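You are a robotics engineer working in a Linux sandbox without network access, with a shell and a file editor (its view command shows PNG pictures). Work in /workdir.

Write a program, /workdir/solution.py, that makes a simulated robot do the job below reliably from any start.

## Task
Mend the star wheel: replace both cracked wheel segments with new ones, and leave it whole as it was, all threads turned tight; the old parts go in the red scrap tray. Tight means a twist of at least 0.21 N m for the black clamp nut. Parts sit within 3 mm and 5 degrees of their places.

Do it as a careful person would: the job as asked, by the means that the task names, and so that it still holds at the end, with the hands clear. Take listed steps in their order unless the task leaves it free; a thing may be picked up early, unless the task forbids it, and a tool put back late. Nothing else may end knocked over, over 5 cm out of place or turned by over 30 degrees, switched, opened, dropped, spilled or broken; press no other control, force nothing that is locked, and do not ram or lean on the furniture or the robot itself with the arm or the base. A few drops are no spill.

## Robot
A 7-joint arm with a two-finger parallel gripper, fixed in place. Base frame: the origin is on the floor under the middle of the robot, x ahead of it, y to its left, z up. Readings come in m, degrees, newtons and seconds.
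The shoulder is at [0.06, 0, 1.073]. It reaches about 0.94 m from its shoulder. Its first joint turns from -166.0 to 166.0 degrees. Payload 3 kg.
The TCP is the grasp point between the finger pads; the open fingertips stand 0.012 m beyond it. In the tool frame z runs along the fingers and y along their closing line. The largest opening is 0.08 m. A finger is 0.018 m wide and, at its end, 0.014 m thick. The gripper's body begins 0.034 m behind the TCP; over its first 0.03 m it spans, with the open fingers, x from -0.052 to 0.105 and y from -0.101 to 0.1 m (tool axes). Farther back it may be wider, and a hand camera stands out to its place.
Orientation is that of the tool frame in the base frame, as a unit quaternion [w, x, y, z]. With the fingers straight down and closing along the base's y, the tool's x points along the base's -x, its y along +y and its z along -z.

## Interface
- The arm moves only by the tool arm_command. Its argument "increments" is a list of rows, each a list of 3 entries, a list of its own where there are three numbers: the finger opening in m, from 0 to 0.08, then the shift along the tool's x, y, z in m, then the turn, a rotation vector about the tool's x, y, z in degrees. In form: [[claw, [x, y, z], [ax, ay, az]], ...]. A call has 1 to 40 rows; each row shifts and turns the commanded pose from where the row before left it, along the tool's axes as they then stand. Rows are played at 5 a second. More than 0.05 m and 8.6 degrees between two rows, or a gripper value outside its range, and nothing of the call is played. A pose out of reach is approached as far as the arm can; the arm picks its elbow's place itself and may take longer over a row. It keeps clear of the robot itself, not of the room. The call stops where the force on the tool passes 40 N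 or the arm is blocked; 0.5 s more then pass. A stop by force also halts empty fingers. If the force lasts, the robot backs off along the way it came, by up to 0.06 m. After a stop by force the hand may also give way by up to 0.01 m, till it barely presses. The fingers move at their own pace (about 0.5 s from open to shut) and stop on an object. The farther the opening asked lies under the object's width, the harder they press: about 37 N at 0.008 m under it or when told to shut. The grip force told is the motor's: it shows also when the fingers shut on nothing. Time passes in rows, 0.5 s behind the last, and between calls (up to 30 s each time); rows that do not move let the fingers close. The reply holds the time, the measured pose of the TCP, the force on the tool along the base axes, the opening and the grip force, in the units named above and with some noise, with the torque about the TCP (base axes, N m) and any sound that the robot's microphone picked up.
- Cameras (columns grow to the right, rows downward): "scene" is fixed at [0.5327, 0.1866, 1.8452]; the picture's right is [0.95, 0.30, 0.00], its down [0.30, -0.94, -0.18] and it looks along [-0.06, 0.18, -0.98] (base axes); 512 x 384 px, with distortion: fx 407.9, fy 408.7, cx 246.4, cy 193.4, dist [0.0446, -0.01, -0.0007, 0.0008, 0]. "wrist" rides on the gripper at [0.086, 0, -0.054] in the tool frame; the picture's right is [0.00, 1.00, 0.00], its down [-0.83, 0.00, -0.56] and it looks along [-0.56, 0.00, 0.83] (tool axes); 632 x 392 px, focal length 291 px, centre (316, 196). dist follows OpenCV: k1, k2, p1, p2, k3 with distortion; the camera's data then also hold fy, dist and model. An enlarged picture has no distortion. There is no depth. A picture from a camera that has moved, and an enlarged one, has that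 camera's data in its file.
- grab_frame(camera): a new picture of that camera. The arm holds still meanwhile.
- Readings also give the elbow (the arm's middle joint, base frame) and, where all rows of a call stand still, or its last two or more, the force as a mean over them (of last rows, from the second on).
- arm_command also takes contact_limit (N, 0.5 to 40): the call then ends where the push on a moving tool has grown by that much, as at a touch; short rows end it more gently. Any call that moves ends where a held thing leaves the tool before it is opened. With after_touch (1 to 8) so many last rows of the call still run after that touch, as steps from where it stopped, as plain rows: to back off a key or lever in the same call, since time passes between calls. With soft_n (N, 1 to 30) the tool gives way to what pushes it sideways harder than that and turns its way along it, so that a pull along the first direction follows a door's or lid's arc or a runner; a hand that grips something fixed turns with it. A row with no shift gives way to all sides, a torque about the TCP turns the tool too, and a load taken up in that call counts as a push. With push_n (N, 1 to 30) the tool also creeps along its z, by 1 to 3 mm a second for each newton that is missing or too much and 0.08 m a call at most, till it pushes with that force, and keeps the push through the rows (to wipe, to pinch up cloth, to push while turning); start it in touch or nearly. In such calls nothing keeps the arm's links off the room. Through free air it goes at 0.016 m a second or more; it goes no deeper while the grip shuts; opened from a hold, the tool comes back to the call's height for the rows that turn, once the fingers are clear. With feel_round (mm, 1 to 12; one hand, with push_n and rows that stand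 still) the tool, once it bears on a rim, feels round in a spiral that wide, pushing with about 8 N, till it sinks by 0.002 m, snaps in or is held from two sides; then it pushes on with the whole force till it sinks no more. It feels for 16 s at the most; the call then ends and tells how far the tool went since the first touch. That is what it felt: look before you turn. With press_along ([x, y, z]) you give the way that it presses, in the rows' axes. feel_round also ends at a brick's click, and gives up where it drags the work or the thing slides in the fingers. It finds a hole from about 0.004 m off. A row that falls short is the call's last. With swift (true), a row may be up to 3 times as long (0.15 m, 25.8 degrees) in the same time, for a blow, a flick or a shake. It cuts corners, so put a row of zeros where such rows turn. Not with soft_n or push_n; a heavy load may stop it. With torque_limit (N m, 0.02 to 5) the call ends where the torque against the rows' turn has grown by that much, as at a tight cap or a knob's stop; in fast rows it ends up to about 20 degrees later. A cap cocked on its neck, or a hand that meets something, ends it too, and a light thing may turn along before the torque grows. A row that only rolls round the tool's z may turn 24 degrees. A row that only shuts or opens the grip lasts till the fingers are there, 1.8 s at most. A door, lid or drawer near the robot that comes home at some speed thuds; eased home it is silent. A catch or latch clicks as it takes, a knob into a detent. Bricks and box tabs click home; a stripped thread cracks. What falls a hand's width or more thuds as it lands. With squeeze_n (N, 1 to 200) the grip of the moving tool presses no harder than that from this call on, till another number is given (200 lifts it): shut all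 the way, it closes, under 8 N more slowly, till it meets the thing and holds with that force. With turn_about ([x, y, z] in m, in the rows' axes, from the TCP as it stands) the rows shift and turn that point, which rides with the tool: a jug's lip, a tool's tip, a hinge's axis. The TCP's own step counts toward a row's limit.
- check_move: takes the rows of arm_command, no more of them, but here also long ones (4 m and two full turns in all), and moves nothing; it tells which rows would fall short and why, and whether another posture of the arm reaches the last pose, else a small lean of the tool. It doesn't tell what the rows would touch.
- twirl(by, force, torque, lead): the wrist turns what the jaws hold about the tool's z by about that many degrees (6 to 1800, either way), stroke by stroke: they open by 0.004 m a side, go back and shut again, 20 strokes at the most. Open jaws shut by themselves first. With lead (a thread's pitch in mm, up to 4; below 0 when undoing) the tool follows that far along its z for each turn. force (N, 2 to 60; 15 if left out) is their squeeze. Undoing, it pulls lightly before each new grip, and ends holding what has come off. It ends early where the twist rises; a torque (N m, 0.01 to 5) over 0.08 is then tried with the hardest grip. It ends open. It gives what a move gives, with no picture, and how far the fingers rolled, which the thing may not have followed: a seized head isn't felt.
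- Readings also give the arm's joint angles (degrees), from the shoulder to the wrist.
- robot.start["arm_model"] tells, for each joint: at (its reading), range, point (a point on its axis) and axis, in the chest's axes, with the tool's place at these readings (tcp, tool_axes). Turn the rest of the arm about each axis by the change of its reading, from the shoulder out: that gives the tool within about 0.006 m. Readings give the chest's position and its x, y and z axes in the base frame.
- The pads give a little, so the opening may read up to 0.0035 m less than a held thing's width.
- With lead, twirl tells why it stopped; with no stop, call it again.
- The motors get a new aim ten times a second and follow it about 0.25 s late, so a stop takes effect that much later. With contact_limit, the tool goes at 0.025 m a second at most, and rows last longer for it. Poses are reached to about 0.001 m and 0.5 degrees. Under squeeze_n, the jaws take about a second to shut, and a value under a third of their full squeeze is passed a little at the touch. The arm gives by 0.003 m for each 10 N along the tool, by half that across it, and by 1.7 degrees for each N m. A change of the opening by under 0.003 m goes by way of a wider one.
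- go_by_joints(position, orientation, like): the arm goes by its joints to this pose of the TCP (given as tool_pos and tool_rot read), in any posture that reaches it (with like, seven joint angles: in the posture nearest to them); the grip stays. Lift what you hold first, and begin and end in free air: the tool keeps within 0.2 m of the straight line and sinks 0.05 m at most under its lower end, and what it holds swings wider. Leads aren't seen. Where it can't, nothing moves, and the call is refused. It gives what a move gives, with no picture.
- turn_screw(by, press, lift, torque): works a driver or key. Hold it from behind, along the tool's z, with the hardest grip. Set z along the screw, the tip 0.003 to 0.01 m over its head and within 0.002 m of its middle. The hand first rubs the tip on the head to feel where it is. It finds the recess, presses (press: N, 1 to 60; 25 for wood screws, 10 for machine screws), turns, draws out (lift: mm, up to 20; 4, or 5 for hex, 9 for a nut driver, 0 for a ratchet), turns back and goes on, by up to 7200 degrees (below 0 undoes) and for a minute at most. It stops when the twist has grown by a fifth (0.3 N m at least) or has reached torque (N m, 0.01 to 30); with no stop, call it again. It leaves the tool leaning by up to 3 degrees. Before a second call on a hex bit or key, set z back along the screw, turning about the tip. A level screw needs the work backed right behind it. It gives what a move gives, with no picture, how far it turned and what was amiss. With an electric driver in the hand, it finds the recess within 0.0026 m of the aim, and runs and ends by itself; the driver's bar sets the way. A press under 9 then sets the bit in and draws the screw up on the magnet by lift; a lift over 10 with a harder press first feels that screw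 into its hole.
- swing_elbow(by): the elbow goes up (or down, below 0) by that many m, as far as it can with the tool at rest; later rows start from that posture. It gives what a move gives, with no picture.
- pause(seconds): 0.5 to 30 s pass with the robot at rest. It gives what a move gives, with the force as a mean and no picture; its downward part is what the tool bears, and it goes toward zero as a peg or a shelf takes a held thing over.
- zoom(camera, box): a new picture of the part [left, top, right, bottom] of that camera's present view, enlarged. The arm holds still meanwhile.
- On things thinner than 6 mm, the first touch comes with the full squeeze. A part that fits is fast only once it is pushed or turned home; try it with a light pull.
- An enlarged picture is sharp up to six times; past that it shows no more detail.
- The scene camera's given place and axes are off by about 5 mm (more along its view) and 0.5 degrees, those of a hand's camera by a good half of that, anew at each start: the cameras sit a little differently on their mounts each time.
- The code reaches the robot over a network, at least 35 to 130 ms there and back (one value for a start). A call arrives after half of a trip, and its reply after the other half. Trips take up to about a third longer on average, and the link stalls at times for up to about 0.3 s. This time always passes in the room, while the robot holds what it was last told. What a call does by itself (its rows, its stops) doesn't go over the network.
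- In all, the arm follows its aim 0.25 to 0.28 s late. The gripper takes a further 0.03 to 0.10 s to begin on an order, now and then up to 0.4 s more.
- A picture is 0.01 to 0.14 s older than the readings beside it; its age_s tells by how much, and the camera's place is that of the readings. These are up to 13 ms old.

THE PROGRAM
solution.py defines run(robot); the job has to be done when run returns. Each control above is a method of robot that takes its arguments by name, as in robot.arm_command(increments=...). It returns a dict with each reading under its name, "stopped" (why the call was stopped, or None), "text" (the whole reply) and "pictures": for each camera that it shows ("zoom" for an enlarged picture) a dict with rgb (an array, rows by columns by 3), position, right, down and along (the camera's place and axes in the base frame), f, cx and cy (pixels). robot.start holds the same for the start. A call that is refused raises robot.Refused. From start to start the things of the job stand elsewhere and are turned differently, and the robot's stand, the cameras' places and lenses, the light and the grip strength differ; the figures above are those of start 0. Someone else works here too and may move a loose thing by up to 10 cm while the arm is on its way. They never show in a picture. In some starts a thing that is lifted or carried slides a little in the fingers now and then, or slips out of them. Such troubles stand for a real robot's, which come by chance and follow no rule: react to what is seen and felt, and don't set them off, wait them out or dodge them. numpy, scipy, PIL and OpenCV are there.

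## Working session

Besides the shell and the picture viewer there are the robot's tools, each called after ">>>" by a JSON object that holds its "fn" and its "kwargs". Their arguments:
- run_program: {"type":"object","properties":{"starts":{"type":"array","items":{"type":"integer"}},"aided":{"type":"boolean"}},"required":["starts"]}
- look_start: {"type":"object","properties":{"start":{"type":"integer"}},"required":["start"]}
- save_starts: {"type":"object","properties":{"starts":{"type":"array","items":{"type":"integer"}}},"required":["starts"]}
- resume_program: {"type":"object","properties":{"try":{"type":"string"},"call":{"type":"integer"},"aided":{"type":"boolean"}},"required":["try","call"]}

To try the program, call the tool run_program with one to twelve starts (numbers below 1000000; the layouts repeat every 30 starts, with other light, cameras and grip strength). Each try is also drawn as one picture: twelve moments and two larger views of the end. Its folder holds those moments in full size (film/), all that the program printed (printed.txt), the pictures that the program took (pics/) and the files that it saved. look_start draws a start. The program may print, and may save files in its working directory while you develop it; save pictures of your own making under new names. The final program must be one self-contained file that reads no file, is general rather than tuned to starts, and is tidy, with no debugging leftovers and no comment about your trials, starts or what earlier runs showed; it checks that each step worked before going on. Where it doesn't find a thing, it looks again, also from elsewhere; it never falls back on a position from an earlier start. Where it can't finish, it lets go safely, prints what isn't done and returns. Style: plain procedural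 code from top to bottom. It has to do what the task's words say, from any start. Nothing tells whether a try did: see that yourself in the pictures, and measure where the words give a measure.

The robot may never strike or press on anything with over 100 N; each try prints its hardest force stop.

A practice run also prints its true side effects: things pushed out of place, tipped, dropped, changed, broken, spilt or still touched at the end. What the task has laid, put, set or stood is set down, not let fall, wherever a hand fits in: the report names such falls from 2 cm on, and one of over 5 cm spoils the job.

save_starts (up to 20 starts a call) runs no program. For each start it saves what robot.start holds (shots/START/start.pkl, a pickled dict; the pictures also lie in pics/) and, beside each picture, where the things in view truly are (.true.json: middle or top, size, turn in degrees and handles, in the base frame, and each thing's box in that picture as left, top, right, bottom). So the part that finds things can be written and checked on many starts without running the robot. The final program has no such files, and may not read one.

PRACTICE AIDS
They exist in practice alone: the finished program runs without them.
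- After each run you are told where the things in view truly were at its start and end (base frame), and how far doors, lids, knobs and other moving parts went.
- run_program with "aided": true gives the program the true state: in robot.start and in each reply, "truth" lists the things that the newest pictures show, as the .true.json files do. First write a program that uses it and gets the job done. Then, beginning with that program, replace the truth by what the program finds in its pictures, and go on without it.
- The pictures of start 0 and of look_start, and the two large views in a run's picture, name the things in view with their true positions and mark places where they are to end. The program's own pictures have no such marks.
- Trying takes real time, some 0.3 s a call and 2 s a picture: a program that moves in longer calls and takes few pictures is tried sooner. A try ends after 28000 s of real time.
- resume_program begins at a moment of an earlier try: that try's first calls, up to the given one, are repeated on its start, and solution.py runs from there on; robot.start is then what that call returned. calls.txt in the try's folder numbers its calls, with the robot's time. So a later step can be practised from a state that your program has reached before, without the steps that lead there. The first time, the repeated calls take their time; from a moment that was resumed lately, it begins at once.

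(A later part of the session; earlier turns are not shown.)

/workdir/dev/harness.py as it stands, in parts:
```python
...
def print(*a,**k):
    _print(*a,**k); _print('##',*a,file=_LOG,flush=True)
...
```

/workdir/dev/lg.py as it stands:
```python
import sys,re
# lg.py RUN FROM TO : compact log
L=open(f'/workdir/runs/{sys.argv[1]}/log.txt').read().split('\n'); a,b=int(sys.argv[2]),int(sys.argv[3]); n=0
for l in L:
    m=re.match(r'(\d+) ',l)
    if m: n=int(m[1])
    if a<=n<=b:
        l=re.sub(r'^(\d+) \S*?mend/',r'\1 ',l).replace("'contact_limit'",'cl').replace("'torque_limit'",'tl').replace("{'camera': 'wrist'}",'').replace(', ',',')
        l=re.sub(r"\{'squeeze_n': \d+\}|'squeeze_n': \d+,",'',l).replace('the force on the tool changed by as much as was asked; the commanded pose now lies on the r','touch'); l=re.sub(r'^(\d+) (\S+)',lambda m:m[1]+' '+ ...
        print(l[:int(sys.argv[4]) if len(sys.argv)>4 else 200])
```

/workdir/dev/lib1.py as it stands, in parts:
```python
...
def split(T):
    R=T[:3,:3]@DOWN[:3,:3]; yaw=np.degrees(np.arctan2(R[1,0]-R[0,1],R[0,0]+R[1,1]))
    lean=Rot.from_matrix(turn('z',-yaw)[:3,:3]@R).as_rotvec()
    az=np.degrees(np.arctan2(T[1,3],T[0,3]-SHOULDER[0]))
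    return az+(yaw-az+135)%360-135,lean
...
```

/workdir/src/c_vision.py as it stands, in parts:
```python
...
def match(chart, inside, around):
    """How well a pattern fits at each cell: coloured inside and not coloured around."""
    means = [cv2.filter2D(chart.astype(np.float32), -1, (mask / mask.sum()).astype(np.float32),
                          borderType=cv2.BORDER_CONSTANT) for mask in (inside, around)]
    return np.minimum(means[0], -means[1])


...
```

>>> {"fn": "run_program", "kwargs": {"starts": [9,11,21,23], "aided": true}}

```text
start 9: the program ran to its end; ended at 931 s after 459 calls; force stops 13, the hardest at 49 N; side effects: none; picture: runs/024_start9/film.png
truly, at the start (base frame, m): blue wheel segment middle [0.558, 0.417, 0.81], turned -45.0 degrees; blue wheel segment middle [0.285, 0.556, 0.748], turned -116.0 degrees; blue wheel segment middle [0.586, 0.469, 0.748], turned -59.0 degrees; blue wheel segment middle [0.558, 0.297, 0.81], turned -135.0 degrees; round clamp plate middle [0.499, 0.357, 0.846], turned -45.0 degrees; black clamp nut middle [0.53, 0.388, 0.836], turned -45.0 degrees; black clamp nut middle [0.456, 0.368, 0.836], turned -45.0 degrees; black clamp nut middle [0.51, 0.315, 0.836], turned -45.0 degrees; cracked wheel segment middle [0.439, 0.417, 0.81], turned 45.0 degrees; cracked wheel segment middle [0.439, 0.297, 0.81], turned 135.0 degrees; red scrap tray top [0.711, 0.145, 0.744], turned -45.0 degrees
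truly, at the end (base frame, m): blue wheel segment middle [0.558, 0.417, 0.81], turned -45.0 degrees; blue wheel segment middle [0.285, 0.556, 0.748], turned -116.0 degrees; blue wheel segment middle [0.586, 0.469, 0.748], turned -59.0 degrees; blue wheel segment middle [0.558, 0.297, 0.81], turned -135.0 degrees; round clamp plate middle [0.498, 0.357, 0.846], turned -45.0 degrees; black clamp nut middle [0.754, -0.047, 0.75], turned 39.0 degrees; black clamp nut middle [0.456, 0.368, 0.841], turned -87.0 degrees; black clamp nut middle [0.51, 0.315, 0.836], turned -45.0 degrees; cracked wheel segment middle [0.439, 0.417, 0.81], turned 45.0 degrees; cracked wheel segment middle [0.439, 0.297, 0.81], turned 135.0 degrees; red scrap tray top [0.711, 0.145, 0.744], turned -45.0 degrees; leaflet middle [0.708, 0.632, 0.873], turned -40.0 degrees; red scrap tray middle [0.711, 0.145, 0.757], turned -45.0 degrees
DROP nut [0.564 0.322 0.89 ]
The nut slipped out.
Looking for the nut.
Looking for the nut.
DROP nut [0.458 0.359 0.898]
The nut slipped out.
Looking for the nut.
The nut slipped out.
Looking for the nut.
The nut slipped out.
Looking for the nut.
The nut slipped out.
Looking for the nut.
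The nut slipped out.
Looking for the nut.
The nut slipped out.
Looking for the nut.
The nut slipped out.
Looking for the nut.
The nut slipped out.
Looking for the nut.
The nut slipped out.
Looking for the nut.
The nut slipped out.
Looking for the nut.
The nut slipped out.
Looking for the nut.
Stopped because the nut could not be brought to its place. Not done: take off the nuts and the plate; put the cracked segments in the tray; fit the new segments and the plate; put the nuts back and tighten them; check the result.

start 11: the program ran to its end; ended at 1881 s after 902 calls; force stops 0; side effects: none; picture: runs/024_start11/film.png
truly, at the start (base frame, m): blue wheel segment middle [0.59, 0.0, 0.81], turned -90.0 degrees; blue wheel segment middle [0.773, 0.267, 0.748], turned 160.0 degrees; blue wheel segment middle [0.486, 0.385, 0.748], turned 12.0 degrees; blue wheel segment middle [0.505, -0.085, 0.81], turned 180.0 degrees; round clamp plate middle [0.505, 0.0, 0.846], turned -90.0 degrees; black clamp nut middle [0.549, 0.0, 0.836], turned -90.0 degrees; black clamp nut middle [0.483, 0.038, 0.836], turned -90.0 degrees; black clamp nut middle [0.483, -0.038, 0.836], turned -90.0 degrees; cracked wheel segment middle [0.505, 0.085, 0.81], turned 0.0 degrees; cracked wheel segment middle [0.42, 0.0, 0.81], turned 90.0 degrees; red scrap tray top [0.505, -0.3, 0.744], turned -90.0 degrees; red scrap tray middle [0.505, -0.3, 0.757], turned -90.0 degrees
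truly, at the end (base frame, m): blue wheel segment middle [0.59, 0.0, 0.81], turned -90.0 degrees; blue wheel segment middle [0.42, 0.0, 0.81], turned 90.0 degrees; blue wheel segment middle [0.533, 0.184, 0.756], turned -56.0 degrees; blue wheel segment middle [0.505, -0.085, 0.81], turned -180.0 degrees; round clamp plate middle [0.58, 0.192, 0.768], turned -47.0 degrees; black clamp nut middle [0.506, -0.466, 0.75], turned 175.0 degrees; black clamp nut middle [0.582, -0.465, 0.75], turned -97.0 degrees; black clamp nut middle [0.429, -0.464, 0.75], turned -166.0 degrees; cracked wheel segment middle [0.503, -0.251, 0.752], turned 0.0 degrees; cracked wheel segment middle [0.502, -0.356, 0.752], turned 178.0 degrees; red scrap tray top [0.505, -0.3, 0.744], turned -90.0 degrees; leaflet middle [0.821, -0.122, 0.873], turned -94.0 degrees
DROP nut [ 0.522 -0.291  0.855]
The nut slipped out.
Looking for the nut.
Looking for the nut.
DROP nut [ 0.5   -0.048  0.918]
The nut slipped out.
Looking for the nut.
Looking for the nut.
DROP nut [ 0.455 -0.266  0.862]
The nut slipped out.
Looking for the nut.
Looking for the nut.
Looking for the nut.
DROP cracked segment [ 0.444 -0.087  0.852]
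The cracked segment slipped out.
Looking for the cracked segment.
Looking for the cracked segment.
DROP new segment [0.668 0.189 0.858]
The new segment slipped out.
Looking for the new segment.
Looking for the new segment.
DROP plate [0.565 0.16  0.888]
The plate slipped out.
Looking for the plate.
Looking for the plate.
Looking for the plate.
Looking for the plate.
Looking for the plate.
Looking for the plate.
Looking for the plate.
Looking for the plate.
Looking for the plate.
Looking for the plate.
Looking for the plate.
Looking for the plate.
Looking for the plate.
Stopped because the plate could not be gripped. Not done: fit the new segments and the plate; put the nuts back and tighten them; check the result.

start 21: the program ran to its end; ended at 450 s after 213 calls; force stops 0; side effects: none; picture: runs/024_start21/film.png
truly, at the start (base frame, m): blue wheel segment middle [0.594, 0.382, 0.81], turned -45.0 degrees; blue wheel segment middle [0.376, 0.531, 0.748], turned 121.0 degrees; blue wheel segment middle [0.218, 0.457, 0.748], turned 108.0 degrees; blue wheel segment middle [0.594, 0.262, 0.81], turned -135.0 degrees; round clamp plate middle [0.534, 0.322, 0.846], turned -45.0 degrees; black clamp nut middle [0.565, 0.353, 0.836], turned -45.0 degrees; black clamp nut middle [0.491, 0.333, 0.836], turned -45.0 degrees; black clamp nut middle [0.545, 0.279, 0.836], turned -45.0 degrees; cracked wheel segment middle [0.474, 0.382, 0.81], turned 45.0 degrees; cracked wheel segment middle [0.474, 0.262, 0.81], turned 135.0 degrees; red scrap tray top [0.746, 0.11, 0.744], turned -45.0 degrees
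truly, at the end (base frame, m): blue wheel segment middle [0.594, 0.382, 0.81], turned -45.0 degrees; blue wheel segment middle [0.376, 0.531, 0.748], turned 121.0 degrees; blue wheel segment middle [0.218, 0.457, 0.748], turned 108.0 degrees; blue wheel segment middle [0.594, 0.262, 0.81], turned -135.0 degrees; round clamp plate middle [0.534, 0.322, 0.846], turned -45.0 degrees; black clamp nut middle [0.554, 0.066, 0.75], turned -46.0 degrees; black clamp nut middle [0.607, 0.013, 0.75], turned -159.0 degrees; black clamp nut middle [0.558, 0.103, 0.753], turned -87.0 degrees; cracked wheel segment middle [0.474, 0.382, 0.81], turned 45.0 degrees; cracked wheel segment middle [0.474, 0.262, 0.81], turned 135.0 degrees; red scrap tray top [0.746, 0.11, 0.744], turned -45.0 degrees; red scrap tray middle [0.746, 0.11, 0.757], turned -45.0 degrees; leaflet middle [0.774, 0.524, 0.873], turned -42.0 degrees
DROP nut [0.576 0.23  0.891]
The nut slipped out.
Looking for the nut.
Stopped because the hand can't get at the nut. Not done: take off the nuts and the plate; put the cracked segments in the tray; fit the new segments and the plate; put the nuts back and tighten them; check the result.

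start 23: the program ran to its end; ended at 796 s after 386 calls; force stops 20, the hardest at 59 N; side effects: none; picture: runs/024_start23/film.png
truly, at the start (base frame, m): blue wheel segment middle [0.452, 0.452, 0.81], turned -45.0 degrees; blue wheel segment middle [0.31, 0.779, 0.748], turned 79.0 degrees; blue wheel segment middle [0.164, 0.49, 0.748], turned -153.0 degrees; blue wheel segment middle [0.452, 0.333, 0.81], turned -135.0 degrees; round clamp plate middle [0.392, 0.393, 0.846], turned -45.0 degrees; black clamp nut middle [0.423, 0.424, 0.836], turned -45.0 degrees; black clamp nut middle [0.35, 0.404, 0.836], turned -45.0 degrees; black clamp nut middle [0.404, 0.35, 0.836], turned -45.0 degrees; cracked wheel segment middle [0.333, 0.452, 0.81], turned 45.0 degrees; cracked wheel segment middle [0.333, 0.333, 0.81], turned 135.0 degrees; red scrap tray top [0.605, 0.18, 0.744], turned -45.0 degrees
truly, at the end (base frame, m): blue wheel segment middle [0.452, 0.452, 0.81], turned -45.0 degrees; blue wheel segment middle [0.31, 0.779, 0.748], turned 79.0 degrees; blue wheel segment middle [0.164, 0.49, 0.748], turned -153.0 degrees; blue wheel segment middle [0.452, 0.333, 0.81], turned -135.0 degrees; round clamp plate middle [0.392, 0.393, 0.846], turned -45.0 degrees; black clamp nut middle [0.423, 0.424, 0.842], turned 101.0 degrees; black clamp nut middle [0.35, 0.404, 0.836], turned -45.0 degrees; black clamp nut middle [0.404, 0.35, 0.836], turned -45.0 degrees; cracked wheel segment middle [0.333, 0.452, 0.81], turned 45.0 degrees; cracked wheel segment middle [0.333, 0.333, 0.81], turned 135.0 degrees; red scrap tray top [0.605, 0.18, 0.744], turned -45.0 degrees; leaflet middle [0.638, 0.591, 0.873], turned -58.0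 degrees; red scrap tray middle [0.605, 0.18, 0.757], turned -45.0 degrees
DROP nut [0.424 0.423 0.896]
The nut slipped out.
Looking for the nut.
The nut slipped out.
Looking for the nut.
The nut slipped out.
Looking for the nut.
The nut slipped out.
Looking for the nut.
The nut slipped out.
Looking for the nut.
The nut slipped out.
Looking for the nut.
The nut slipped out.
Looking for the nut.
The nut slipped out.
Looking for the nut.
The nut slipped out.
Looking for the nut.
The nut slipped out.
Looking for the nut.
The nut slipped out.
Looking for the nut.
The nut slipped out.
Looking for the nut.
Stopped because the nut could not be brought to its place. Not done: take off the nuts and the plate; put the cracked segments in the tray; fit the new segments and the plate; put the nuts back and tighten them; check the result.
```

```bash
cd /workdir && cat > dev/loc.py <<'E'
# loc.py RUN... : each locate against the truth
import sys,re,pickle,numpy as np
for run in sys.argv[1:]:
    rec=pickle.load(open(f'/workdir/runs/{run}/rec.pkl','rb')); n=0; print('==',run)
    for l in open(f'/workdir/runs/{run}/log.txt'):
        m=re.match(r'(\d+) ',l)
        if m: n=int(m[1])
        if l.startswith('## DROP') or 'in the way' in l or 'Stopped' in l: print(n,l.strip()[:110])
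        if l.startswith('# locate'):
            a=[np.array(x.split(),float) for x in re.findall(r'\[(.*?)\]',l)]; marks,mid,ax=a
            kind=[k for k in('nut','plate','segment') if k in l][0]
            T=[t for k in range(max(0,n-9),n+1) for t in rec[k][2].get('truth',[]) if kind in t['name'] and 'centre' in t]
            c=mid+ax*{'nut':0.01,'plate':0.028,'segment':0.008}[kind]
            t=min(T[::-1],key=lambda t:np.linalg.norm(t['centre']-c)) if T else None
            print(n,kind,l.split('[')[0].split()[-1],'views',np.round(marks,2),'tilt',round(np.degrees(np.arccos(min(1,ax[2])))),'| true',t and (t['centre'],t.get('tilt',0),'err',np.round((c-t['centre'])*1000).tolist()))
E
python3 dev/loc.py 024_start9 024_start11 024_start21 024_start23; python3 dev/lg.py 024_start23 82 128 175 | grep -vE "look_from|refine|settle"
```

```text
== 024_start9
79 ## DROP nut [0.564 0.322 0.89 ]
92 nut 5 views [0.99] tilt 7 | true ([0.556, 0.335, 0.836], 0, 'err', [-0.0, 0.0, 0.0])
119 nut 5 views [1. 1.] tilt 15 | true ([0.752, -0.046, 0.75], 0, 'err', [1.0, -0.0, 0.0])
191 ## DROP nut [0.458 0.359 0.898]
204 nut 5 views [0.99] tilt 11 | true ([0.456, 0.368, 0.841], 0, 'err', [0.0, 1.0, 1.0])
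229 nut 5 views [0.99] tilt 7 | true ([0.456, 0.368, 0.841], 0, 'err', [0.0, 0.0, 1.0])
252 nut 5 views [0.99] tilt 6 | true ([0.456, 0.368, 0.841], 0, 'err', [0.0, 0.0, 1.0])
284 nut 5 views [0.99] tilt 4 | true ([0.456, 0.368, 0.841], 0, 'err', [0.0, 1.0, 0.0])
310 nut 5 views [0.99] tilt 5 | true ([0.456, 0.368, 0.841], 0, 'err', [0.0, 1.0, 1.0])
334 nut 5 views [0.99] tilt 16 | true ([0.456, 0.368, 0.841], 0, 'err', [0.0, 1.0, 1.0])
355 nut 5 views [0.99] tilt 9 | true ([0.456, 0.368, 0.841], 0, 'err', [1.0, 1.0, 0.0])
379 nut 5 views [0.99] tilt 21 | true ([0.456, 0.368, 0.841], 0, 'err', [1.0, 0.0, 1.0])
402 nut 5 views [0.99] tilt 9 | true ([0.456, 0.368, 0.841], 0, 'err', [0.0, 0.0, 0.0])
423 nut 5 views [0.98] tilt 8 | true ([0.456, 0.368, 0.841], 0, 'err', [0.0, 0.0, 0.0])
449 nut 5 views [0.98] tilt 6 | true ([0.456, 0.368, 0.841], 0, 'err', [0.0, 0.0, 0.0])
457 ## Stopped because the nut could not be brought to its place. Not done: take off the nuts and the plate; put t
== 024_start11
77 ## DROP nut [ 0.522 -0.291  0.855]
90 nut 5 views [0.99] tilt 27 | true ([0.524, -0.278, 0.754], 0, 'err', [0.0, -2.0, 2.0])
117 nut 5 views [0.98 1.  ] tilt 15 | true ([0.507, -0.464, 0.75], 0, 'err', [-0.0, -1.0, -0.0])
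190 ## DROP nut [ 0.5   -0.048  0.918]
203 nut 5 views [0.91] tilt 19 | true ([0.496, -0.034, 0.857], 1, 'err', [0.0, 0.0, -1.0])
232 nut 5 views [0.97 0.98] tilt 10 | true ([0.595, -0.466, 0.75], 0, 'err', [-0.0, -0.0, 1.0])
305 ## DROP nut [ 0.455 -0.266  0.862]
318 nut 5 views [0.98] tilt 12 | true ([0.454, -0.256, 0.754], 0, 'err', [0.0, 1.0, 0.0])
336 nut 5 views [0.97] tilt 25 | true ([0.454, -0.256, 0.754], 0, 'err', [0.0, -1.0, 1.0])
362 nut 5 views [0.98 1.  ] tilt 12 | true ([0.506, -0.466, 0.75], 0, 'err', [-1.0, 1.0, 1.0])
425 ## DROP cracked segment [ 0.444 -0.087  0.852]
438 segment 5 views [0.72] tilt 0 | true ([0.437, -0.07, 0.826], 0, 'err', [-4.0, -1.0, -0.0])
467 segment 5 views [0.77 0.81] tilt 1 | true ([0.411, 0.241, 0.748], 0, 'err', [4.0, 0.0, 0.0])
495 ## DROP new segment [0.668 0.189 0.858]
508 segment 5 views [0.87] tilt 5 | true ([0.672, 0.201, 0.755], 5, 'err', [-3.0, -2.0, -0.0])
532 segment 5 views [0.84 0.82] tilt 1 | true ([0.418, 0.241, 0.748], 0, 'err', [-3.0, 0.0, -1.0])
607 ## DROP plate [0.565 0.16  0.888]
620 plate 5 views [0.4] tilt 63 | true ([0.58, 0.192, 0.768], 0, 'err', [24.0, -81.0, 50.0])
642 plate 5 views [0.41] tilt 54 | true ([0.58, 0.192, 0.768], 0, 'err', [45.0, -18.0, 55.0])
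660 plate 5 views [0.41] tilt 51 | true ([0.58, 0.192, 0.768], 0, 'err', [41.0, -24.0, 54.0])
678 plate 5 views [0.41] tilt 58 | true ([0.58, 0.192, 0.768], 0, 'err', [49.0, -24.0, 57.0])
701 plate 5 views [0.46] tilt 54 | true ([0.58, 0.192, 0.768], 0, 'err', [46.0, -19.0, 54.0])
719 plate 5 views [0.4] tilt 57 | true ([0.58, 0.192, 0.768], 0, 'err', [48.0, -23.0, 57.0])
737 plate 5 views [0.39] tilt 58 | true ([0.58, 0.192, 0.768], 0, 'err', [49.0, -24.0, 60.0])
761 plate 5 views [0.44] tilt 54 | true ([0.58, 0.192, 0.768], 0, 'err', [46.0, -18.0, 55.0])
779 plate 5 views [0.42] tilt 53 | true ([0.58, 0.192, 0.768], 0, 'err', [45.0, -17.0, 53.0])
798 plate 5 views [0.42] tilt 53 | true ([0.58, 0.192, 0.768], 0, 'err', [46.0, -19.0, 53.0])
816 plate 5 views [0.4] tilt 64 | true ([0.58, 0.192, 0.768], 0, 'err', [36.0, -25.0, 56.0])
834 plate 5 views [0.42] tilt 44 | true ([0.58, 0.192, 0.768], 0, 'err', [54.0, -58.0, 45.0])
856 plate 5 views [0.45] tilt 57 | true ([0.58, 0.192, 0.768], 0, 'err', [34.0, -74.0, 48.0])
879 plate 5 views [0.44] tilt 46 | true ([0.58, 0.192, 0.768], 0, 'err', [50.0, -72.0, 47.0])
900 plate 5 views [0.42] tilt 45 | true ([0.58, 0.192, 0.768], 0, 'err', [52.0, -73.0, 52.0])
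900 ## Stopped because the plate could not be gripped. Not done: fit the new segments and the plate; put the nuts 
== 024_start21
198 ## DROP nut [0.576 0.23  0.891]
211 nut 5 views [0.89] tilt 50 | true ([0.558, 0.103, 0.753], 42, 'err', [-0.0, -0.0, -0.0])
211 ## Stopped because the hand can't get at the nut. Not done: take off the nuts and the plate; put the cracked s
== 024_start23
79 ## DROP nut [0.424 0.423 0.896]
92 nut 5 views [0.99] tilt 1 | true ([0.423, 0.424, 0.841], 0, 'err', [1.0, -0.0, 1.0])
122 nut 5 views [0.99] tilt 1 | true ([0.423, 0.424, 0.841], 0, 'err', [1.0, -0.0, 1.0])
148 nut 5 views [0.99] tilt 5 | true ([0.423, 0.424, 0.841], 0, 'err', [1.0, -0.0, 0.0])
171 nut 5 views [0.99] tilt 10 | true ([0.423, 0.424, 0.841], 0, 'err', [1.0, 0.0, 1.0])
197 nut 5 views [0.99] tilt 15 | true ([0.423, 0.424, 0.841], 0, 'err', [1.0, -1.0, 1.0])
218 nut 5 views [0.99] tilt 9 | true ([0.423, 0.424, 0.842], 0, 'err', [1.0, -0.0, 0.0])
244 nut 5 views [0.99] tilt 4 | true ([0.423, 0.424, 0.842], 0, 'err', [0.0, -0.0, 0.0])
267 nut 5 views [0.99] tilt 2 | true ([0.423, 0.424, 0.842], 0, 'err', [1.0, -1.0, -0.0])
296 nut 5 views [0.99] tilt 11 | true ([0.423, 0.424, 0.842], 0, 'err', [1.0, -1.0, 0.0])
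325 nut 5 views [0.99] tilt 9 | true ([0.423, 0.424, 0.842], 0, 'err', [1.0, -0.0, 0.0])
349 nut 5 views [0.99] tilt 7 | true ([0.423, 0.424, 0.842], 0, 'err', [1.0, -0.0, 0.0])
370 nut 5 views [0.99] tilt 6 | true ([0.423, 0.424, 0.842], 0, 'err', [1.0, -0.0, 0.0])
384 ## Stopped because the nut could not be brought to its place. Not done: take off the nuts and the plate; put t
82 bring/recover/grip 1  t 165.6 [0.4228,0.4233,0.9614] F [-0.1,-0.4,0.1] T 0.01 w 0.0797 0 
## Looking for the nut.
# locate nut 5 [0.9922] [0.4238 0.4238 0.8321] [-0.007  -0.0084  0.9999]
# grasp nut askew [0.    0.    0.018] [ 0.  0. -1.] [0. 0.] [0.4238 0.4238 0.8321]
93 bring/pick_up/grip 1  t 196.2 [0.4445,0.445,0.9599] F [-0.1,0.7,-1.2] T 0.0 w 0.0452 0 
94 bring/pick_up/travel 21  t 201.1 [0.4228,0.4236,0.9254] F [-0.3,-0.5,0.4] T -0.01 w 0.043 0 
95 bring/pick_up/move 2  t 202.2 [0.4239,0.4244,0.8807] F [-0.6,-0.2,-0.3] T 0.0 w 0.043 0 
97 bring/pick_up/move 6 {cl: 5} t 204.8 [0.4237,0.4225,0.8496] F [0.1,0.0,0.7] T 0.0 w 0.043 0 
98 bring/pick_up/grip 1  t 206.2 [0.4234,0.4226,0.8499] F [0.9,0.2,-0.3] T 0.0 w 0.029 22 
99 bring/pick_up/move 2 {cl: 15} t 207.3 [0.4234,0.4227,0.8499] F [1.8,1.6,-9.4] T -0.03 w 0.0286 44 
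100 bring/pick_up/move 7 {cl: 15} t 208.4 [0.4236,0.4227,0.8502] F [2.1,1.0,0.6] T 0.03 w 0.0284 43 ['stopped in row 3: toucho']
101 park/carry_over/travel 40  t 209.8 [0.4232,0.4221,0.8517] F [4.3,1.7,1.1] T -0.02 w 0.0283 42 ['stops so far: 1,the hardest at 41 N','stopped in row 3: the force on the to
102 bring/park/set_down 27 {cl: 4} t 210.9 [0.4233,0.4221,0.8517] F [0.1,1.3,-0.2] T -0.02 w 0.0282 42 ['stops so far: 1,the hardest at 41 N','stopped in row 1: toucho']
103 park/set_down/move 24  t 212.0 [0.4233,0.421,0.8518] F [-5.6,-0.8,0.4] T 0.0 w 0.0283 43 ['stops so far: 2,the hardest at 57 N','stopped in row 3: the force on the tool pa
104 park/carry_over/travel 40  t 213.4 [0.4233,0.4202,0.8538] F [2.5,2.4,-4.2] T -0.02 w 0.0282 42 ['stops so far: 3,the hardest at 57 N','stopped in row 4: the force on the t
105 bring/park/set_down 28 {cl: 4} t 214.5 [0.4233,0.4202,0.8538] F [-0.5,0.7,-0.1] T -0.01 w 0.0282 42 ['stops so far: 3,the hardest at 57 N','stopped in row 1: toucho']
106 park/set_down/move 24  t 215.6 [0.4231,0.4184,0.854] F [-1.2,0.7,-0.1] T 0.01 w 0.0282 41 ['stops so far: 4,the hardest at 57 N','stopped in row 3: the force on the tool p
107 park/carry_over/travel 31  t 216.9 [0.4233,0.4169,0.8589] F [2.0,1.7,-1.7] T -0.05 w 0.0277 40 ['stops so far: 5,the hardest at 57 N','stopped in row 4: the force on the t
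108 bring/park/set_down 23 {cl: 4} t 218.0 [0.4233,0.4169,0.8589] F [0.3,0.3,-0.2] T 0.01 w 0.0277 40 ['stops so far: 5,the hardest at 57 N','stopped in row 1: toucho']
109 park/set_down/move 15  t 219.1 [0.4227,0.4136,0.8587] F [0.6,3.1,-2.8] T -0.01 w 0.0277 40 ['stops so far: 6,the hardest at 57 N','stopped in row 3: the force on the tool 
110 park/carry_over/travel 40  t 220.6 [0.4228,0.413,0.8973] F [0.2,0.2,-0.2] T -0.03 w 0.0002 34 ['stops so far: 6,the hardest at 57 N','stopped in row 4: the held thing left
## The nut slipped out.
111 bring/recover/move 3  t 221.8 [0.4215,0.4114,0.9562] F [-0.8,-0.7,0.0] T -0.03 w 0.0002 35 ['stops so far: 6,the hardest at 57 N']
112 bring/recover/grip 1  t 223.2 [0.4216,0.4118,0.956] F [0.0,-0.7,-0.4] T -0.01 w 0.0799 0 ['stops so far: 6,the hardest at 57 N']
## Looking for the nut.
# locate nut 5 [0.9929] [0.424  0.4235 0.8319] [-0.0243  0.0064  0.9997]
# grasp nut askew [0.    0.    0.018] [ 0.  0. -1.] [0. 0.] [0.424  0.4235 0.8319]
123 bring/pick_up/grip 1  t 253.2 [0.4441,0.4348,0.9587] F [0.4,0.5,0.1] T -0.03 w 0.0455 0 ['stops so far: 6,the hardest at 57 N']
124 bring/pick_up/travel 21  t 258.1 [0.4212,0.4247,0.923] F [0.6,-0.1,0.0] T -0.01 w 0.0427 0 ['stops so far: 6,the hardest at 57 N']
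125 bring/pick_up/move 2  t 259.1 [0.4224,0.4231,0.8794] F [0.4,-0.1,0.4] T 0.01 w 0.0427 0 ['stops so far: 6,the hardest at 57 N']
```

```bash
cd /workdir && wc -l src/*.py && cat src/a_geometry.py src/b_motion.py
```

```text
  274 src/a_geometry.py
  108 src/b_motion.py
  317 src/c_vision.py
  228 src/d_survey.py
  276 src/e_handling.py
  298 src/f_job.py
 1501 total
"""Mend the star wheel: swap its cracked segments for new ones and clamp it up again.

Poses are 4 x 4 matrices in the base frame. A part's own frame lies in its underside
with z up; a segment's lies on the wheel's axis, with x toward the segment's middle.
"""

from types import SimpleNamespace

import cv2
import numpy as np
from numpy.linalg import inv, norm
from scipy.ndimage import map_coordinates
from scipy.optimize import least_squares
from scipy.spatial.transform import Rotation

# The wheel's make, in m. Heights count from the carrier that the segments lie on.
BENCH = -0.062
BENCH_EDGE = -0.22
SEGMENT_THICKNESS = 0.016
PLATE_THICKNESS = 0.008
STUD_CIRCLE = 0.044
STUD_TOP = 0.033
STUD_ANGLES = (0, 120, 240)
SLOT_ANGLES = (0, 90, 180, 270)
THREAD_PITCH = 0.00125
TRAY_FLOOR = 0.004
LEAFLET_WIDTH, LEAFLET_DEPTH, LEAFLET_HEIGHT = 0.42, 0.193, 0.265

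TIGHT = 0.34        # N m, well above the 0.21 that counts as tight
STROKE = 48         # degrees either way before a finger meets the plate's knob
SHOULDER = np.array([0.06, 0.0, 1.073])
DOWN = np.diag([-1.0, 1.0, -1.0, 1.0])

arm = SimpleNamespace(robot=None, reading=None, aim=None, claw=None, mount=None, held=None)
world = SimpleNamespace(wheel=None, tray=None, things=[])


# ---------------------------------------------------------------- poses

def shift(x=0.0, y=0.0, z=0.0):
    pose = np.eye(4)
    pose[:3, 3] = x, y, z
    return pose


def twist(six):
    """The pose of a shift (m) and a rotation vector (radians), or a stack of such."""
    six = np.array(six, float)
    pose = np.zeros(six.shape[:-1] + (4, 4)) + np.eye(4)
    pose[..., :3, 3] = six[..., :3]
    pose[..., :3, :3] = Rotation.from_rotvec(six[..., 3:]).as_matrix()
    return pose


def turn(axis, degrees):
    return twist(np.radians(degrees) * np.eye(6)[3 + "xyz".index(axis)])


def apply(pose, points):
    """The points moved by a pose, or by each of a stack of poses."""
    if pose.ndim == 3:
        return points @ pose[:, :3, :3].swapaxes(1, 2) + pose[:, None, :3, 3]
    return points @ pose[:3, :3].T + pose[:3, 3]


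def raised(pose, by):
    return shift(z=by) @ pose


def at_height(pose, height):
    return raised(pose, height - pose[2, 3])


def gap(a, b):
    """Distance in m and angle in degrees between two poses."""
    step = inv(a) @ b
    return norm(step[:3, 3]), np.degrees(Rotation.from_matrix(step[:3, :3]).magnitude())


def azimuth(pose):
    return np.degrees(np.arctan2(*(pose[:2, 3] - SHOULDER[:2])[::-1]))


def yaw_and_lean(hand):
    """The hand's yaw, unwrapped to the wrist's range, and its lean from straight down."""
    axes = hand[:3, :3] @ DOWN[:3, :3]
    yaw = np.degrees(np.arctan2(axes[1, 0] - axes[0, 1], axes[0, 0] + axes[1, 1]))
    lean = Rotation.from_matrix(turn("z", -yaw)[:3, :3] @ axes).as_rotvec()
    return azimuth(hand) + (yaw - azimuth(hand) + 135) % 360 - 135, lean


def wrist_turn(hand):
    """How far the wrist stands from the middle of its range, in degrees."""
    return abs(yaw_and_lean(hand)[0] - azimuth(hand) - 43)


# ---------------------------------------------------------------- shapes
# A face is a function that gives the signed distance from a flat outline.

def disc(radius, angle=0.0, away=0.0):
    middle = (turn("z", angle) @ shift(away))[:2, 3]
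    return lambda q: norm(q - middle, axis=-1) - radius


def oblong(half_x, half_y, corner=0.001):
    core = np.array([half_x, half_y]) - corner
    return lambda q: norm(np.maximum(abs(q) - core, 0), axis=-1) + np.minimum((abs(q) - core).max(-1), 0) - corner


def wheel_face(q):
    radius = norm(q, axis=-1)
    angle = (np.arctan2(q[..., 1], q[..., 0]) + np.pi / 12) % (np.pi / 6) - np.pi / 12
    pocket = 0.0185 - np.hypot(radius * np.cos(angle) - 0.124, radius * np.sin(angle))
    return np.maximum(radius - 0.130, pocket)


def segment_face(q):
    ends = (abs(q[..., 1]) - q[..., 0]) / np.sqrt(2) + 0.0004
    return np.max([wheel_face(q), 0.058 - norm(q, axis=-1), ends], axis=0)


def hole_face(q):
    return np.min([disc(0.00475, angle, STUD_CIRCLE)(q) for angle in STUD_ANGLES], axis=0)


def plate_face(q):
    return np.maximum(disc(0.080)(q), -hole_face(q))


def nut_face(q):
    return np.maximum(disc(0.0141)(q), -disc(0.0041)(q))


def tray_face(q):
    return oblong(0.1120, 0.1070, 0.012)(q)


def leaflet_side_face(q):
    slope = np.array([-LEAFLET_HEIGHT, LEAFLET_DEPTH]) / np.hypot(LEAFLET_HEIGHT, LEAFLET_DEPTH)
    return np.max([q @ slope, -q[..., 1], q[..., 0] - LEAFLET_DEPTH], axis=0) - 0.008


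def outward(face, points):
    slope = np.stack([face(points + step) - face(points - step) for step in 1e-5 * np.eye(2)], -1)
    return slope / np.maximum(norm(slope, axis=-1, keepdims=True), 1e-12)


def prism(face, low, high, every=3, pose=np.eye(4)):
    """A face drawn up from low to high, with an outline point every few mm."""
    ticks = np.arange(-0.3, 0.3, 0.001)
    filled = (face(np.stack(np.meshgrid(ticks, ticks), -1)) < 0).astype(np.uint8)
    contours = cv2.findContours(filled, cv2.RETR_LIST, cv2.CHAIN_APPROX_NONE)[0]
    outline = ticks[np.vstack([contour[::every, 0] for contour in contours])]
    for _ in range(3):
        outline = outline - face(outline)[:, None] * outward(face, outline)
    rims = np.vstack([np.c_[outline, np.full(len(outline), z)] for z in (low, high)])
    return SimpleNamespace(face=face, low=low, high=high, inward=inv(pose), outline=outline,
                           normals=outward(face, outline), points=apply(pose, rims))


SOLIDS = {
    "segment": [prism(segment_face, 0, SEGMENT_THICKNESS)],
    "plate": [prism(plate_face, 0, PLATE_THICKNESS, 2), prism(disc(0.009), 0.008, 0.056)],
    "nut": [prism(nut_face, 0.0055, 0.020, 2), prism(disc(0.011), 0, 0.005)],
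    "tray": [prism(oblong(0.003, half), 0, 0.035, 10, turn("z", angle) @ shift(away))
             for angle, away, half in ((0, 0.112, 0.11), (90, 0.107, 0.115), (180, 0.112, 0.11), (270, 0.107, 0.115))],
    "stand": [prism(oblong(0.08, 0.08), BENCH, BENCH + 0.012, 10), prism(disc(0.10), -0.012, 0, 8)]
             + [prism(disc(0.005, angle, STUD_CIRCLE), 0, STUD_TOP) for angle in STUD_ANGLES],
    "leaflet": [prism(leaflet_side_face, -LEAFLET_WIDTH / 2 - 0.008, LEAFLET_WIDTH / 2 + 0.008,
                      10, turn("x", 90))],
}
OUTLINES = {
    "wheel": prism(wheel_face, 0, SEGMENT_THICKNESS, 4),
    "tray": prism(tray_face, 0, 0.035, 8),
    **{kind: SOLIDS[kind][0] for kind in ("segment", "plate", "nut")},
}
MIDDLES = {"segment": shift(0.088), "plate": shift(), "nut": shift(), "tray": shift()}


def make_thing(kind, pose, place="bench", name=None):
    return SimpleNamespace(kind=kind, pose=pose, place=place, name=name or kind, in_hand=None, grasp=None)


def add_thing(kind, pose, place="bench", name=None):
    thing = make_thing(kind, pose, place, name)
    world.things.append(thing)
    return thing


def others(*parts):
    return [thing for thing in world.things if not any(thing is part for part in parts)]


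def middle(kind, pose):
    return (pose @ MIDDLES[kind])[..., :3, 3]


def laid_flat(kind, pose, height):
    """The level pose at this height that has the same middle and heading."""
    yaw = np.degrees(np.arctan2(pose[1, 0] - pose[0, 1], pose[0, 0] + pose[1, 1]))
    return shift(*middle(kind, pose)[:2], height) @ turn("z", yaw) @ inv(MIDDLES[kind])


def bench_height():
    return world.wheel[2, 3] + BENCH


def body_points(kind, pose):
    return apply(pose, np.vstack([solid.points for solid in SOLIDS[kind]]))


def lowest(kind, pose):
    return body_points(kind, pose)[:, 2].min()


def solid_distance(solid, points):
    points = apply(solid.inward, points)
    across = solid.face(points[..., :2])
    along = np.maximum(solid.low - points[..., 2], points[..., 2] - solid.high)
    return (np.hypot(np.maximum(across, 0), np.maximum(along, 0))
            + np.minimum(np.maximum(across, along), 0))


def distance(points, things):
    """Each point's distance from the nearest of these things."""
    nearest = np.ones(points.shape[:-1])
    for thing in things:
        local = apply(inv(thing.pose), points)
        for solid in SOLIDS[thing.kind]:
            nearest = np.minimum(nearest, solid_distance(solid, local))
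    return nearest


def block(xs, ys, zs, spacing):
    """Points over the surface of a box."""
    ticks = [np.linspace(*ends, 2 + int(abs(ends[1] - ends[0]) / spacing)) for ends in (xs, ys, zs)]
    solid = np.stack(np.meshgrid(*ticks, indexing="ij"), -1)
    skin = np.ones(solid.shape[:3], bool)
    skin[1:-1, 1:-1, 1:-1] = False
    return solid[skin]


FINGER = block((-0.009, 0.009), (0, 0.014), (-0.036, 0.012), 0.008)
FINGER[:, 1] *= np.interp(FINGER[:, 2], (-0.024, 0.012), (1.9, 1.0))
HAND_BODY = np.vstack([
    block((-0.020, 0.020), (-0.101, 0.101), (-0.050, -0.034), 0.012),
    block((-0.032, 0.032), (-0.101, 0.101), (-0.115, -0.060), 0.020),
    block((-0.052, -0.025), (-0.018, 0.018), (-0.083, -0.045), 0.015),
    block((0.074, 0.110), (-0.014, 0.014), (-0.084, -0.048), 0.012),
    block((0.030, 0.085), (-0.010, 0.010), (-0.100, -0.070), 0.020),
    block((-0.050, 0.050), (-0.050, 0.050), (-0.300, -0.120), 0.040),
])


def fingers(opening):
    finger = FINGER + [0, opening / 2, 0]
    return finger, finger * [1, -1, 1]


def hand_room(hands, opening, things, gripped=()):
    """The room that the hand has to spare at these poses; below zero it is too close."""
    tips = np.array([apply(hand, np.vstack(fingers(opening))) for hand in hands])
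    body = np.array([apply(hand, HAND_BODY) for hand in hands])
    return min(distance(tips, things).min() - 0.002, distance(body, [*things, *gripped]).min() - 0.006,
               tips[..., 2].min() - bench_height() - 0.001, body[..., 2].min() - bench_height() - 0.006)


def in_reach(hand):
    wrist = hand[:3, 3] - 0.207 * hand[:3, 2] - SHOULDER
    along = wrist @ hand[:3, 2]
    stretch = np.hypot(along, norm(wrist - along * hand[:3, 2]) - 0.088)
    return stretch < 0.705 and norm(wrist[:2]) > 0.27 and wrist_turn(hand) < 143


# ---------------------------------------------------------------- moving

def tool():
    w, x, y, z = arm.reading["tool_rot"]
    return twist([*arm.reading["tool_pos"], *Rotation.from_quat([x, y, z, w]).as_rotvec()])


def line(start, end, step=0.04, swing=8.0):
    """Poses from start to end, at most step (m) and swing (degrees) apart."""
    (yaw0, lean0), (yaw1, lean1) = yaw_and_lean(start), yaw_and_lean(end)
    way = end[:3, 3] - start[:3, 3]
    angle = np.hypot(yaw1 - yaw0, np.degrees(norm(lean1 - lean0)))
    count = max(1, int(np.ceil(max(norm(way) / step, angle / swing) - 0.001)))
    return [shift(*start[:3, 3] + share * way) @ turn("z", yaw0 + share * (yaw1 - yaw0))
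            @ twist([0, 0, 0, *lean0 + share * (lean1 - lean0)]) @ DOWN
            for share in np.arange(1, count + 1) / count]


def as_rows(steps):
    rows, last = [], arm.aim
    for claw, pose in steps:
        step, last = inv(last) @ pose, pose
        swing = Rotation.from_matrix(step[:3, :3]).as_rotvec(degrees=True)
        rows.append([float(claw), step[:3, 3].round(7).tolist(), swing.round(5).tolist()])
    return rows


def play(steps, **options):
    """Run (opening, pose) steps. False if the arm stopped short.

    The fingers close gently, and press with all their force from the next call on.
    """
    for first in range(0, len(steps), 40):
        batch = steps[first:first + 40]
        squeeze = 25 if arm.claw or any(claw for claw, _ in batch) else 200
        arm.reading = arm.robot.arm_command(increments=as_rows(batch), squeeze_n=squeeze, **options)
        arm.claw, arm.aim = batch[-1]
        if arm.held:
            arm.held.pose = tool() @ arm.held.in_hand
        if arm.reading["stopped"] or "out of reach" in arm.reading["text"]:
            arm.aim = tool()
            return False
    return True


def move(goal, step=0.04, **options):
    return play([(arm.claw, pose) for pose in line(arm.aim, goal, step)], **options)


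def grip(opening):
    play([(opening, arm.aim)])


def settle(goal):
    """Nudge the hand until it measures up to the goal."""
    for _ in range(6):
        error = tool()[:3, 3] - goal[:3, 3]
        if norm(error[:2]) < 0.0005 and abs(error[2]) < 0.001 and gap(tool(), goal)[1] < 0.35:
            break
        arm.aim = tool()
        if not move(goal):
            return False
    arm.aim = goal
    return True


def load_points(kind, in_hand, hands):
    """The points of a held part at these poses of the hand."""
    points = body_points(kind, in_hand)[::2]
    return np.array([apply(hand, points) for hand in hands])


def is_open_air(hands):
    """Whether hand and load pass these poses well clear of all, and over any loose thing."""
    things = others(arm.held)
    points = np.array([apply(hand, np.vstack(fingers(arm.claw))) for hand in hands])
    if arm.held:
        points = np.hstack([points, load_points(arm.held.kind, arm.held.in_hand, hands)])
    return (points[..., 2].min() > bench_height() + 0.04 and distance(points, things).min() > 0.012
            and hand_room(hands, arm.claw, things) > 0.008)


def route(start, goal):
    """Up, across at the lowest clear height, and down; by way of the wheel if need be."""
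    over_wheel = shift(*world.wheel[:3, 3]) @ turn("z", azimuth(world.wheel)) @ shift(-0.1) @ DOWN
    for corners in ([start, goal], [start, over_wheel, goal]):
        for rise in np.arange(0, 0.3, 0.015):
            height = min(start[2, 3], goal[2, 3]) + rise
            stops = [at_height(corner, max(height, corner[2, 3])) for corner in corners]
            across = [pose for a, b in zip(stops, stops[1:]) for pose in line(a, b, 0.02)]
            if all(map(in_reach, across)) and is_open_air([stops[0]] + across):
                return [start] + stops + [goal]
    return None


def travel(goal):
    """Go to the goal through free air. False if the arm stopped short."""
    stops = route(arm.aim, goal)
    if stops is None:
        raise RuntimeError("there is no clear way for the arm")
    pace = (0.015, 6.0) if arm.held else (0.04, 8.0)
    steps = []
    for start, end in zip(stops, stops[1:]):
        if end is goal or not np.allclose(start, end):
            steps += [(arm.claw, pose) for pose in line(start, end, *pace) + [end]]
    return play(steps)
```

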